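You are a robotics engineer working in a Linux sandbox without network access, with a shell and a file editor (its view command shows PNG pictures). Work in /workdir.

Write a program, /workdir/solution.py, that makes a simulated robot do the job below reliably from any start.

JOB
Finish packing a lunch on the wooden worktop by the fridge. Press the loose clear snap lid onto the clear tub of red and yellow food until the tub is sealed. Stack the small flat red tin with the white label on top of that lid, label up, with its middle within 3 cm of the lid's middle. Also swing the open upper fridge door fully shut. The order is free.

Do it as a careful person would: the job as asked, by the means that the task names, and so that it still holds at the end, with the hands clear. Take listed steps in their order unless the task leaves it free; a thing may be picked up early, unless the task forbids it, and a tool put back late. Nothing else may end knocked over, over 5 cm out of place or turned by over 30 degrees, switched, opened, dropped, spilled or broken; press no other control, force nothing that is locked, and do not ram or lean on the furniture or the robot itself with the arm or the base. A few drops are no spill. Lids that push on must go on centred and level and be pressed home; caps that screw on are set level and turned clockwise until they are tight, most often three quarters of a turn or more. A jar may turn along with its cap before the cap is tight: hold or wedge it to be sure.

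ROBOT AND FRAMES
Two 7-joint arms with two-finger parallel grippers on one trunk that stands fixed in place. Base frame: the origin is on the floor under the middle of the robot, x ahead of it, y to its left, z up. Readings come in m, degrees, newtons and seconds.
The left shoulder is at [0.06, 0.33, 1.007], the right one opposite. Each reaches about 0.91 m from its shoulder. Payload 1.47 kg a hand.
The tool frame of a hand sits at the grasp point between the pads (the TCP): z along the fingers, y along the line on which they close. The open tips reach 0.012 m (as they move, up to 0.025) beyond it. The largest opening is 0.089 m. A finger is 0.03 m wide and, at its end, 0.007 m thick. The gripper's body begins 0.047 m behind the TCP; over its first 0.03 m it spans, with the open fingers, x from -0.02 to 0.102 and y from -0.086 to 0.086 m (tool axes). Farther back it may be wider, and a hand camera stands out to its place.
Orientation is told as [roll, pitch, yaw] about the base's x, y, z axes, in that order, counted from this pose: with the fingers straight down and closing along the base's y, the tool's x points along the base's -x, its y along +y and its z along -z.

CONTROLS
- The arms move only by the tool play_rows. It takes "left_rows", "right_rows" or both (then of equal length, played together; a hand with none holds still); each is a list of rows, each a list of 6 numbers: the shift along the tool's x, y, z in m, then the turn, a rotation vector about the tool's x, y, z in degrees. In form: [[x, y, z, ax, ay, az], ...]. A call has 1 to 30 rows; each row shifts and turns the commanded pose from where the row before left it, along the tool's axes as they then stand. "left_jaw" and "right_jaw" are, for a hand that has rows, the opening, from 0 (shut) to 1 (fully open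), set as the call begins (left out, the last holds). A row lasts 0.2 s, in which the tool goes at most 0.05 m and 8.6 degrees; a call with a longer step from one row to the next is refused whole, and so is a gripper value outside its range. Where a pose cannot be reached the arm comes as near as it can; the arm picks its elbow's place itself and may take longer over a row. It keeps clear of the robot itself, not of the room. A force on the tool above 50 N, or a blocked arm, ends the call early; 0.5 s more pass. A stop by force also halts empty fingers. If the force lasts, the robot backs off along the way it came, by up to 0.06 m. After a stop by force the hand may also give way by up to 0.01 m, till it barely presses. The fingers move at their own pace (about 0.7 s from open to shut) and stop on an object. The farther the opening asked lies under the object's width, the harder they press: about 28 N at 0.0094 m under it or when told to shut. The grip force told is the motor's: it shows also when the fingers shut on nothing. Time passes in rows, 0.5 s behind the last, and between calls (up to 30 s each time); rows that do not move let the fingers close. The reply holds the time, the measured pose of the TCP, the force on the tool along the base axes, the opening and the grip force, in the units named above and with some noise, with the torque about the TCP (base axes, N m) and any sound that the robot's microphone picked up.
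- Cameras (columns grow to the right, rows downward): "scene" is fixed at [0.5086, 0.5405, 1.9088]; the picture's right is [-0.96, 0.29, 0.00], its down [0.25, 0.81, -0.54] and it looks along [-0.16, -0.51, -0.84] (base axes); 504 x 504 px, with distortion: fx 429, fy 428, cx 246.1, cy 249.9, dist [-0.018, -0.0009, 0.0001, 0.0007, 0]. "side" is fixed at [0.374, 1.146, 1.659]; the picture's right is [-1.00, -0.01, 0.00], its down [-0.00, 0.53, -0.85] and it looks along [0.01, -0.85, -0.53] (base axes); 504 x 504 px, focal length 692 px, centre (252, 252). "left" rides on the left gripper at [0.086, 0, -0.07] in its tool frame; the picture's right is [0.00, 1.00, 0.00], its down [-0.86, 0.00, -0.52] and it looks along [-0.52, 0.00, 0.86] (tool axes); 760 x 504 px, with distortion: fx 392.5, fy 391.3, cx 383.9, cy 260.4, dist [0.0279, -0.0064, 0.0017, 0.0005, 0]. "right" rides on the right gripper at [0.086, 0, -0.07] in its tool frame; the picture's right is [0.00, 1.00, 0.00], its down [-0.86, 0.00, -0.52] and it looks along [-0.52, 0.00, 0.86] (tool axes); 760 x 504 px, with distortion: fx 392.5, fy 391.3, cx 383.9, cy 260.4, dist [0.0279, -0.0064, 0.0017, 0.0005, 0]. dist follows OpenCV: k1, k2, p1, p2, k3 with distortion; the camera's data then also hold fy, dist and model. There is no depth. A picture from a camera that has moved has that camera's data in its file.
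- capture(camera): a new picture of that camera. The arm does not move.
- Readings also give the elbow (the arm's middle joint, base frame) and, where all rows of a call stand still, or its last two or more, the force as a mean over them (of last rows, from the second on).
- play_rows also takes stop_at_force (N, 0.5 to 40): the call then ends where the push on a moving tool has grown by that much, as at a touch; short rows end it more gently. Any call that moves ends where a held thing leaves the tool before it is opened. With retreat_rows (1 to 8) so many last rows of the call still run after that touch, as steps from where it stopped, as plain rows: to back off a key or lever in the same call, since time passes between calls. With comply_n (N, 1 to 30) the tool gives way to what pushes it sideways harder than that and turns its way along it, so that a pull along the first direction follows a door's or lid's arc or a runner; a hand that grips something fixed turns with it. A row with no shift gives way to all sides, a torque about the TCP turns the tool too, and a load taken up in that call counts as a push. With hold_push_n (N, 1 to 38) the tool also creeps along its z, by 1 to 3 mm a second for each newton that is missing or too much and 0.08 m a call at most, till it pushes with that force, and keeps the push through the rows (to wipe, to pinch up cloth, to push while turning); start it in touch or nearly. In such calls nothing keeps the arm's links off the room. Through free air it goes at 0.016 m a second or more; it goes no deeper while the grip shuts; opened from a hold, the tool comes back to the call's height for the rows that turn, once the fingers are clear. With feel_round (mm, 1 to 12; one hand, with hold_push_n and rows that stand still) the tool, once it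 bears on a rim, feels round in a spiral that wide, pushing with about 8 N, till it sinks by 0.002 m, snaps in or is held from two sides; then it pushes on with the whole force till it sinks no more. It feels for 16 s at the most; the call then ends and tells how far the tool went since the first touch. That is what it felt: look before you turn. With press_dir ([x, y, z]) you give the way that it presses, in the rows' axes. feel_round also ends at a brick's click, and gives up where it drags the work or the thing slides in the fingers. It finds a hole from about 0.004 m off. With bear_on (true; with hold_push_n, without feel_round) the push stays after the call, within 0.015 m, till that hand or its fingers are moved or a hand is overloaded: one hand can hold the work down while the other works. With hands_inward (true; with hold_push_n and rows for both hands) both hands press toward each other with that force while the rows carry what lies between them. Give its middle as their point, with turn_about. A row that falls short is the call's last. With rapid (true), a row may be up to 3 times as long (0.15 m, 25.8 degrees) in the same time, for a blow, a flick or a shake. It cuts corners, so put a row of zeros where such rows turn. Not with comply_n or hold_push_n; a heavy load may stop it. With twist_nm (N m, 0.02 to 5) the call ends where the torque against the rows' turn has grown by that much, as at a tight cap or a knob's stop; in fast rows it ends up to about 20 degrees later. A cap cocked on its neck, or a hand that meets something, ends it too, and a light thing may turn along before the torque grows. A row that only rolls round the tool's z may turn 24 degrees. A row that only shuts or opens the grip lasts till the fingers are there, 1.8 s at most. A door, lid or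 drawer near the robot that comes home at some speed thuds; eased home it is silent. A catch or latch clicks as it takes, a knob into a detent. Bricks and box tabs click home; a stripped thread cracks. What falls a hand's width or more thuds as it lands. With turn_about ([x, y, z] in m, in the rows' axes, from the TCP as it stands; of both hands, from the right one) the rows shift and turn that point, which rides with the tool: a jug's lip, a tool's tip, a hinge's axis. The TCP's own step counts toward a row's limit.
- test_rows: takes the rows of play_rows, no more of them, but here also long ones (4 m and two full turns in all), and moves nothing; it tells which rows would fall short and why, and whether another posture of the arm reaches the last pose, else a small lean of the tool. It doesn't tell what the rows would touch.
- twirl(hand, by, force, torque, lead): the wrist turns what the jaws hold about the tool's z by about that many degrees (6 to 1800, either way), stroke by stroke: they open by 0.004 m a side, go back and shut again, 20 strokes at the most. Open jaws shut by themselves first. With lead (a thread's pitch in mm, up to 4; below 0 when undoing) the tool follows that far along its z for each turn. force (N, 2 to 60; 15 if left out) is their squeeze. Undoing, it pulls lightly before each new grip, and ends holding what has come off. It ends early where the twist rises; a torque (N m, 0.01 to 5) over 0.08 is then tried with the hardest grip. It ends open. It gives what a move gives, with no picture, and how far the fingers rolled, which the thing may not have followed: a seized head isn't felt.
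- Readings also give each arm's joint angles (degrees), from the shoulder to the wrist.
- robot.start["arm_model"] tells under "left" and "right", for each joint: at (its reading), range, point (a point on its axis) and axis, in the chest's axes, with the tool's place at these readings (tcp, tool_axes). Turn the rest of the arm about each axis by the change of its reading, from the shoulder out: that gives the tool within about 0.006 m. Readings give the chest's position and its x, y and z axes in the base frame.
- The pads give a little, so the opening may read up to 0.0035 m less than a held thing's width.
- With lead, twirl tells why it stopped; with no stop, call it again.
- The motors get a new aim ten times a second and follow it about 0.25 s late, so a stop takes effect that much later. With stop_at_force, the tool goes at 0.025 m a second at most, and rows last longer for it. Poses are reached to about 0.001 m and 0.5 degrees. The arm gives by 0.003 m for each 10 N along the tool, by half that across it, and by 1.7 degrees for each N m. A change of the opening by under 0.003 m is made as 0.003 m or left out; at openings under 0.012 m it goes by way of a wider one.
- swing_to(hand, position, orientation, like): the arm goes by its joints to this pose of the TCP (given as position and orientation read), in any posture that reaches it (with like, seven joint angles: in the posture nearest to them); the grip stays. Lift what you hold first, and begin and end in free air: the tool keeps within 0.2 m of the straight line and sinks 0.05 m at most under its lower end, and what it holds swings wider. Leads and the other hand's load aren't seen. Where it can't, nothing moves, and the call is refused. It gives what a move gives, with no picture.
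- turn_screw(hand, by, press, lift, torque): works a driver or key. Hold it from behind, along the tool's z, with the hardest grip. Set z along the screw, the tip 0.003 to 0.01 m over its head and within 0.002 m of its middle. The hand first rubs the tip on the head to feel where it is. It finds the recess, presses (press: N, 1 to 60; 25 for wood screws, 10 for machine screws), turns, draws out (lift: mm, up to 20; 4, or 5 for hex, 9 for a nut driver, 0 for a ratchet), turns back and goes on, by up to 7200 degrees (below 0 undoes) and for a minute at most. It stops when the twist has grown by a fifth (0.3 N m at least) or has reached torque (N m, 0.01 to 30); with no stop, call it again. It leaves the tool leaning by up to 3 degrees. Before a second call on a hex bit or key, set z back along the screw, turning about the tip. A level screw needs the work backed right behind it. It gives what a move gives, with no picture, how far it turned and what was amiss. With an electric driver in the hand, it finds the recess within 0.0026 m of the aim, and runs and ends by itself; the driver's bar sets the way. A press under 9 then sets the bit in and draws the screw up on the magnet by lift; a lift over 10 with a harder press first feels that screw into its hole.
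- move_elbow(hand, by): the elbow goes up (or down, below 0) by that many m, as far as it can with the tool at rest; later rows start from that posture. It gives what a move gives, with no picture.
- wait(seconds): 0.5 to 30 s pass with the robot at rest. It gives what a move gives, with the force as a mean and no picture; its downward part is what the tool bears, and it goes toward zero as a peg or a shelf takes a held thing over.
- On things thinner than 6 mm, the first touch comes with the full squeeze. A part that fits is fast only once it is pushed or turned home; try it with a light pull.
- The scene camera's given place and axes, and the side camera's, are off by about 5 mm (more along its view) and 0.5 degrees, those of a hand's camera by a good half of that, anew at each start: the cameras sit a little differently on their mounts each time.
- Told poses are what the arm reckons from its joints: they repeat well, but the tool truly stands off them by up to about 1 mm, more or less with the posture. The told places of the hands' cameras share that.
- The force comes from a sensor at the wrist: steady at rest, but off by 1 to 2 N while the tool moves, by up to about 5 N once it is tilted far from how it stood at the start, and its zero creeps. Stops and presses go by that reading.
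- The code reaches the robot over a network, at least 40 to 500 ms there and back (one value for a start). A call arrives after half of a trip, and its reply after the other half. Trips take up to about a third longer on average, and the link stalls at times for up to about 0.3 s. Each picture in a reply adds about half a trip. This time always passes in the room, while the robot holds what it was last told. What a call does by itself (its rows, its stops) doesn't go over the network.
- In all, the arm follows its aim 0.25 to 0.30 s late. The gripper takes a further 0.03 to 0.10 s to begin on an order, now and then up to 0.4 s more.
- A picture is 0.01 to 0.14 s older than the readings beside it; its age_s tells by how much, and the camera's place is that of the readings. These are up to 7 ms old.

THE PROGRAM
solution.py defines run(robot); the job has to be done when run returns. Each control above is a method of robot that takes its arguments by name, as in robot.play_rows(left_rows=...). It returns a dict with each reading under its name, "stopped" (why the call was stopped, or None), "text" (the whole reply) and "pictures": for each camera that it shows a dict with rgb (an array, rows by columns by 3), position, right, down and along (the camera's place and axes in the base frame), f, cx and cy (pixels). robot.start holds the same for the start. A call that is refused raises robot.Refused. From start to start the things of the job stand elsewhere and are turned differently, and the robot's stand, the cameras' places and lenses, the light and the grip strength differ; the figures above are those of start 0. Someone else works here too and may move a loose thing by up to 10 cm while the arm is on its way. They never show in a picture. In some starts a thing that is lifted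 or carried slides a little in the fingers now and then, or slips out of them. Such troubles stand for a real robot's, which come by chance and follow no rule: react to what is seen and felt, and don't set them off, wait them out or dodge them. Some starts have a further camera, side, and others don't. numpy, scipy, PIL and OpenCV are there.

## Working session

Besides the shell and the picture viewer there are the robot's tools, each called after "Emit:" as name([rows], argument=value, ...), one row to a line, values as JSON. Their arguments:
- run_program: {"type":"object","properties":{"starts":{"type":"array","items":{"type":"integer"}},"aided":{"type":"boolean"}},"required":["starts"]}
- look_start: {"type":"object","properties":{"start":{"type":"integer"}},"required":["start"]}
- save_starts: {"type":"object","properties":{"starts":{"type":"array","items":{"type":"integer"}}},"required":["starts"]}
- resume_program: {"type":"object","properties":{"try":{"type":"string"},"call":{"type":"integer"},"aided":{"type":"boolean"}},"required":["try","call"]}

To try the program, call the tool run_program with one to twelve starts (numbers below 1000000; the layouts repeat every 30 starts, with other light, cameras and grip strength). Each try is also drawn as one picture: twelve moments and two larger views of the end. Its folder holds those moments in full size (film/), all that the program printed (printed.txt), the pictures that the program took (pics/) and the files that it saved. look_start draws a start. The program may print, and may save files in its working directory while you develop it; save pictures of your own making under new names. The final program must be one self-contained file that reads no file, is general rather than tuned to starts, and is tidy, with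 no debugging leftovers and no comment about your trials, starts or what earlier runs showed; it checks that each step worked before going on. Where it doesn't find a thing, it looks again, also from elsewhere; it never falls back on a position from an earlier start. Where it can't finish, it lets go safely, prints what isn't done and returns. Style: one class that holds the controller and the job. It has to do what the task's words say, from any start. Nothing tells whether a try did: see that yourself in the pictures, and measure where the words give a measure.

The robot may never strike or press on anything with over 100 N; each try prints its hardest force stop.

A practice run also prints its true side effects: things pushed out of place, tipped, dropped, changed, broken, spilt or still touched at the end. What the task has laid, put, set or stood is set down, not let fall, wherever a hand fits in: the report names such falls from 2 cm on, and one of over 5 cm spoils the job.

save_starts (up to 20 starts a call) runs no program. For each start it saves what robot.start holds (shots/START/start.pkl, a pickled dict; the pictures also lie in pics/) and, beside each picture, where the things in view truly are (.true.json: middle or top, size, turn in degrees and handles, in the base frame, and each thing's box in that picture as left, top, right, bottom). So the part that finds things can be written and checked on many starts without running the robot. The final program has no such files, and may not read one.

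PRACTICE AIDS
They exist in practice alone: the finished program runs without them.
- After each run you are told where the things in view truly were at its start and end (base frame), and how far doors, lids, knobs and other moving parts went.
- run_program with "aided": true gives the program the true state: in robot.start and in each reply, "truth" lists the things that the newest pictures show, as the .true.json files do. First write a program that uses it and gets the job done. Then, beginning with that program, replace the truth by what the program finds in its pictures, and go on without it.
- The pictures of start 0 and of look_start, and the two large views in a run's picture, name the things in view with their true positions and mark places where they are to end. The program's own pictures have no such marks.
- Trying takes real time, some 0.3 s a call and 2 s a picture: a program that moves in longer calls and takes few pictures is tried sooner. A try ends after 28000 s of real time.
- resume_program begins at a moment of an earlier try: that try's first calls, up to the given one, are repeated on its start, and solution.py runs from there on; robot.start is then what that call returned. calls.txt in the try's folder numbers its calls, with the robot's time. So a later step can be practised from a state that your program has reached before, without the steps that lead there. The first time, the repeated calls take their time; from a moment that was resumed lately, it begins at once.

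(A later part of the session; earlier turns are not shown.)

View /workdir/runs/019_start0/film.png

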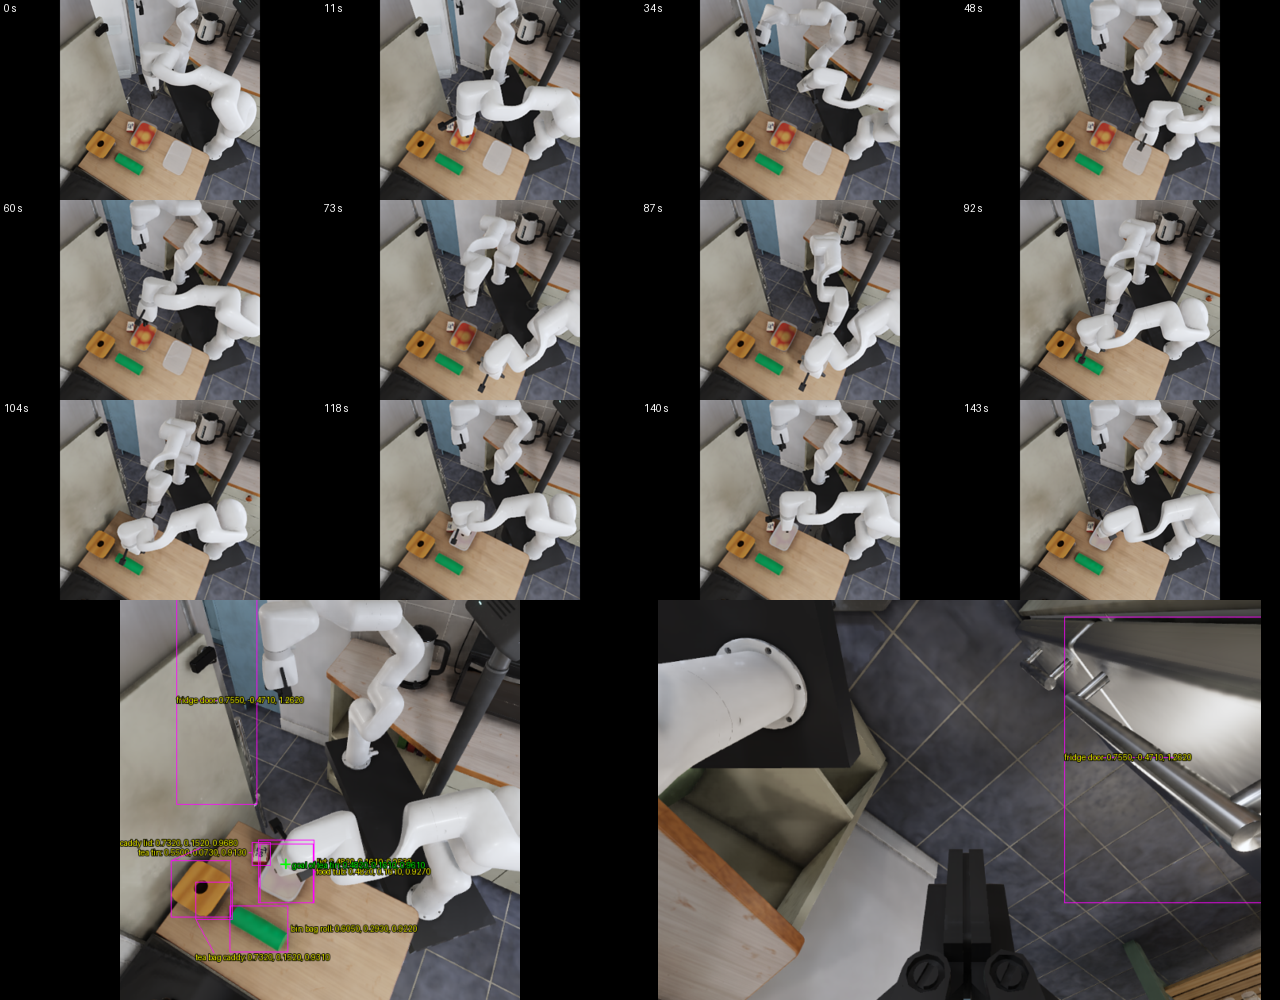

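```bash
cd /workdir; cat dev/mont.py; grep -v '#' runs/019_start0/log.txt | sed -n '50,110p' | cut -c1-230
```

```text
import sys, cv2, numpy as np
def mont(files, out, cols, scale=1.0, labels=None):
    ims=[cv2.imread(f) if isinstance(f,str) else f for f in files]
    ims=[cv2.resize(i,None,fx=scale,fy=scale,interpolation=cv2.INTER_AREA if scale<1 else cv2.INTER_CUBIC) for i in ims]
    h=max(i.shape[0] for i in ims); w=max(i.shape[1] for i in ims)
    rows=(len(ims)+cols-1)//cols
    M=np.zeros((rows*h,cols*w,3),np.uint8)
    for k,i in enumerate(ims):
        r,c=divmod(k,cols); M[r*h:r*h+i.shape[0],c*w:c*w+i.shape[1]]=i
        if labels: cv2.putText(M,str(labels[k]),(c*w+4,r*h+16),0,0.55,(0,255,255),2)
    cv2.imwrite(out,M)
if __name__=='__main__':
    mont(sys.argv[4:],sys.argv[1],int(sys.argv[2]),float(sys.argv[3]),labels=[f.split('/')[-1] for f in sys.argv[4:]])
50 seal_tub>carry_lid>capture right food tub [0.486, 0.165, 0.927] -132.0 t0 [0.9, 0.953] tea tin [0.55, 0.073, 0.913] 70.0 t0 [0.9, 0.926] lid [0.485, 0.164, 0.989] 48.0 t1 [0.983, 0.995]
51 seal_tub>carry_lid>capture scene food tub [0.486, 0.165, 0.927] -132.0 t0 [0.9, 0.953] tea tin [0.55, 0.073, 0.913] 70.0 t0 [0.9, 0.926] lid [0.485, 0.164, 0.989] 48.0 t1 [0.983, 0.995]
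52 t94 seal_tub>carry_lid>move play_rows {'hold_push_n': 8.0} l [0.5648, 0.2505, 0.982] F[5.0, 4.8, -1.3] o0.0456 r [0.427, 0.1008, 1.0283] F[-5.3, -5.2, 1.6] o0.0000   
53 t96 seal_tub>carry_lid>move play_rows  l [0.5637, 0.2504, 0.9719] F[5.1, 4.6, -1.2] o0.0456 r [0.4257, 0.1007, 1.0164] F[-4.8, -5.1, 1.6] o0.0000   
54 t98 seal_tub>carry_lid>move play_rows  l [0.5564, 0.242, 0.9722] F[4.1, 3.9, -1.0] o0.0456 r [0.418, 0.0921, 1.0158] F[-4.0, -4.5, 1.2] o0.0000   
55 t100 seal_tub>carry_lid>move play_rows  l [0.5546, 0.2393, 0.9759] F[3.9, 4.1, -0.3] o0.0456 r [0.4132, 0.0866, 0.99] F[-3.9, -4.6, 0.5] o0.0000   
56 t103 seal_tub>carry_lid>move play_rows  l [0.554, 0.2396, 0.9769] F[3.9, 3.6, -0.1] o0.0456 r [0.4127, 0.0866, 0.9765] F[-3.7, -4.0, 0.1] o0.0000   
57 t104 seal_tub>carry_lid>release_lid>move play_rows  l [0.5582, 0.2421, 0.9755] F[0.0, -0.1, 0.1] o0.0451 r [0.4079, 0.0814, 0.9778] F[0.1, -0.2, 0.0] o0.0000   
58 t106 seal_tub>carry_lid>release_lid>move play_rows  l [0.5578, 0.2422, 1.0257] F[0.0, -0.2, 0.2] o0.0451 r [0.408, 0.0812, 1.0271] F[0.3, -0.4, 0.0] o0.0000   
59 t109 seal_tub>carry_lid>release_lid>park>travel>swing swing_to  r [0.4512, -0.1507, 1.1103] F[0.2, -0.2, -0.1] o0.0000   dq 1
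60 t111 seal_tub>carry_lid>release_lid>park>travel>swing swing_to  r [0.3598, -0.33, 1.1703] F[0.1, 0.0, 0.1] o0.0000   dq 2
61 t113 seal_tub>press_lid>set_jaw>move play_rows  l [0.5578, 0.2422, 1.0257] F[0.0, -0.1, 0.3] o0.0000   
62 t115 seal_tub>press_lid>travel>swing swing_to  l [0.4842, 0.161, 1.0233] F[0.3, 0.0, 0.1] o0.0000   dq 3
63 t116 seal_tub>press_lid>touch>move play_rows  l [0.4836, 0.161, 0.993] F[0.4, -0.2, 0.3] o0.0000   
64 t118 seal_tub>press_lid>touch>move play_rows {'stop_at_force': 3} l [0.4839, 0.161, 0.9828] F[0.2, -0.3, 0.8] o0.0000 stopped in row 7 (left hand): the force on the tool changed by as much as was asked; the commanded pose now l
65 t119 seal_tub>press_lid>move play_rows  l [0.484, 0.1609, 0.9828] F[0.3, -0.5, 2.7] o0.0000   
66 t121 seal_tub>press_lid>move play_rows  l [0.4842, 0.1609, 0.9826] F[-0.8, 0.2, 5.9] o0.0000   
67 t122 seal_tub>press_lid>move play_rows  l [0.4844, 0.1609, 0.9826] F[-1.9, 0.7, 7.8] o0.0000   
68 t123 seal_tub>press_lid>move play_rows  l [0.4847, 0.1611, 0.9824] F[-3.4, 1.1, 10.8] o0.0000   
69 t124 seal_tub>press_lid>move play_rows  l [0.4846, 0.1611, 0.9824] F[-2.3, 0.9, 12.0] o0.0000   
70 t126 seal_tub>press_lid>move play_rows  l [0.4846, 0.1611, 0.9823] F[-3.5, 1.3, 15.2] o0.0000   
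71 t127 seal_tub>press_lid>move play_rows  l [0.4847, 0.1611, 0.9822] F[-4.3, 1.7, 16.8] o0.0000   
72 t128 seal_tub>press_lid>move play_rows  l [0.4847, 0.1611, 0.9822] F[-5.0, 2.0, 18.5] o0.0000   
73 t129 seal_tub>press_lid>move play_rows  l [0.4848, 0.1611, 0.9821] F[-6.4, 2.7, 21.7] o0.0000   
74 t131 seal_tub>press_lid>move play_rows  l [0.4848, 0.1611, 0.9821] F[-7.2, 3.0, 23.4] o0.0000   
75 t132 seal_tub>press_lid>move play_rows  l [0.4849, 0.161, 0.982] F[-8.6, 3.6, 26.7] o0.0000   
76 t133 seal_tub>press_lid>move play_rows  l [0.485, 0.161, 0.982] F[-9.3, 4.0, 28.4] o0.0000   
77 t135 seal_tub>press_lid>move play_rows  l [0.4844, 0.1611, 1.0149] F[-0.1, -0.2, 0.0] o0.0000   
SETBACK the lid did not snap on
78 t137 look>travel>swing swing_to  l [0.4579, 0.1348, 1.0751] F[0.2, 0.1, -0.3] o0.0000   dq 1
79 look>capture left food tub [0.482, 0.161, 0.927] -133.0 t0 [0.9, 0.953] tea tin [0.55, 0.073, 0.913] 70.0 t0 [0.9, 0.926] lid [0.482, 0.161, 0.953] 47.0 t0 [0.949, 0.958]
80 t140 look>travel>swing swing_to  l [0.4593, 0.1674, 1.0646] F[0.0, -0.1, -0.1] o0.0000   dq 0
81 t142 look>travel>swing swing_to  l [0.4736, 0.1975, 1.0747] F[0.0, -0.3, -0.2] o0.0000   dq 1
82 look>capture left food tub [0.482, 0.161, 0.927] -133.0 t0 [0.9, 0.953] tea tin [0.55, 0.073, 0.913] 70.0 t0 [0.9, 0.926] lid [0.482, 0.161, 0.953] 47.0 t0 [0.949, 0.958]
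83 capture scene food tub [0.482, 0.161, 0.927] -133.0 t0 [0.9, 0.953] tea tin [0.55, 0.073, 0.913] 70.0 t0 [0.9, 0.926] lid [0.482, 0.161, 0.953] 47.0 t0 [0.949, 0.958]
```

```bash
cd /workdir; P=runs/019_start0/pics; python dev/mont.py /tmp/m.png 3 0.7 $P/062_left.png $P/064_right.png $P/065_scene.png $P/099_left.png $P/103_left.png $P/104_scene.png
```

```text
(no output)
```

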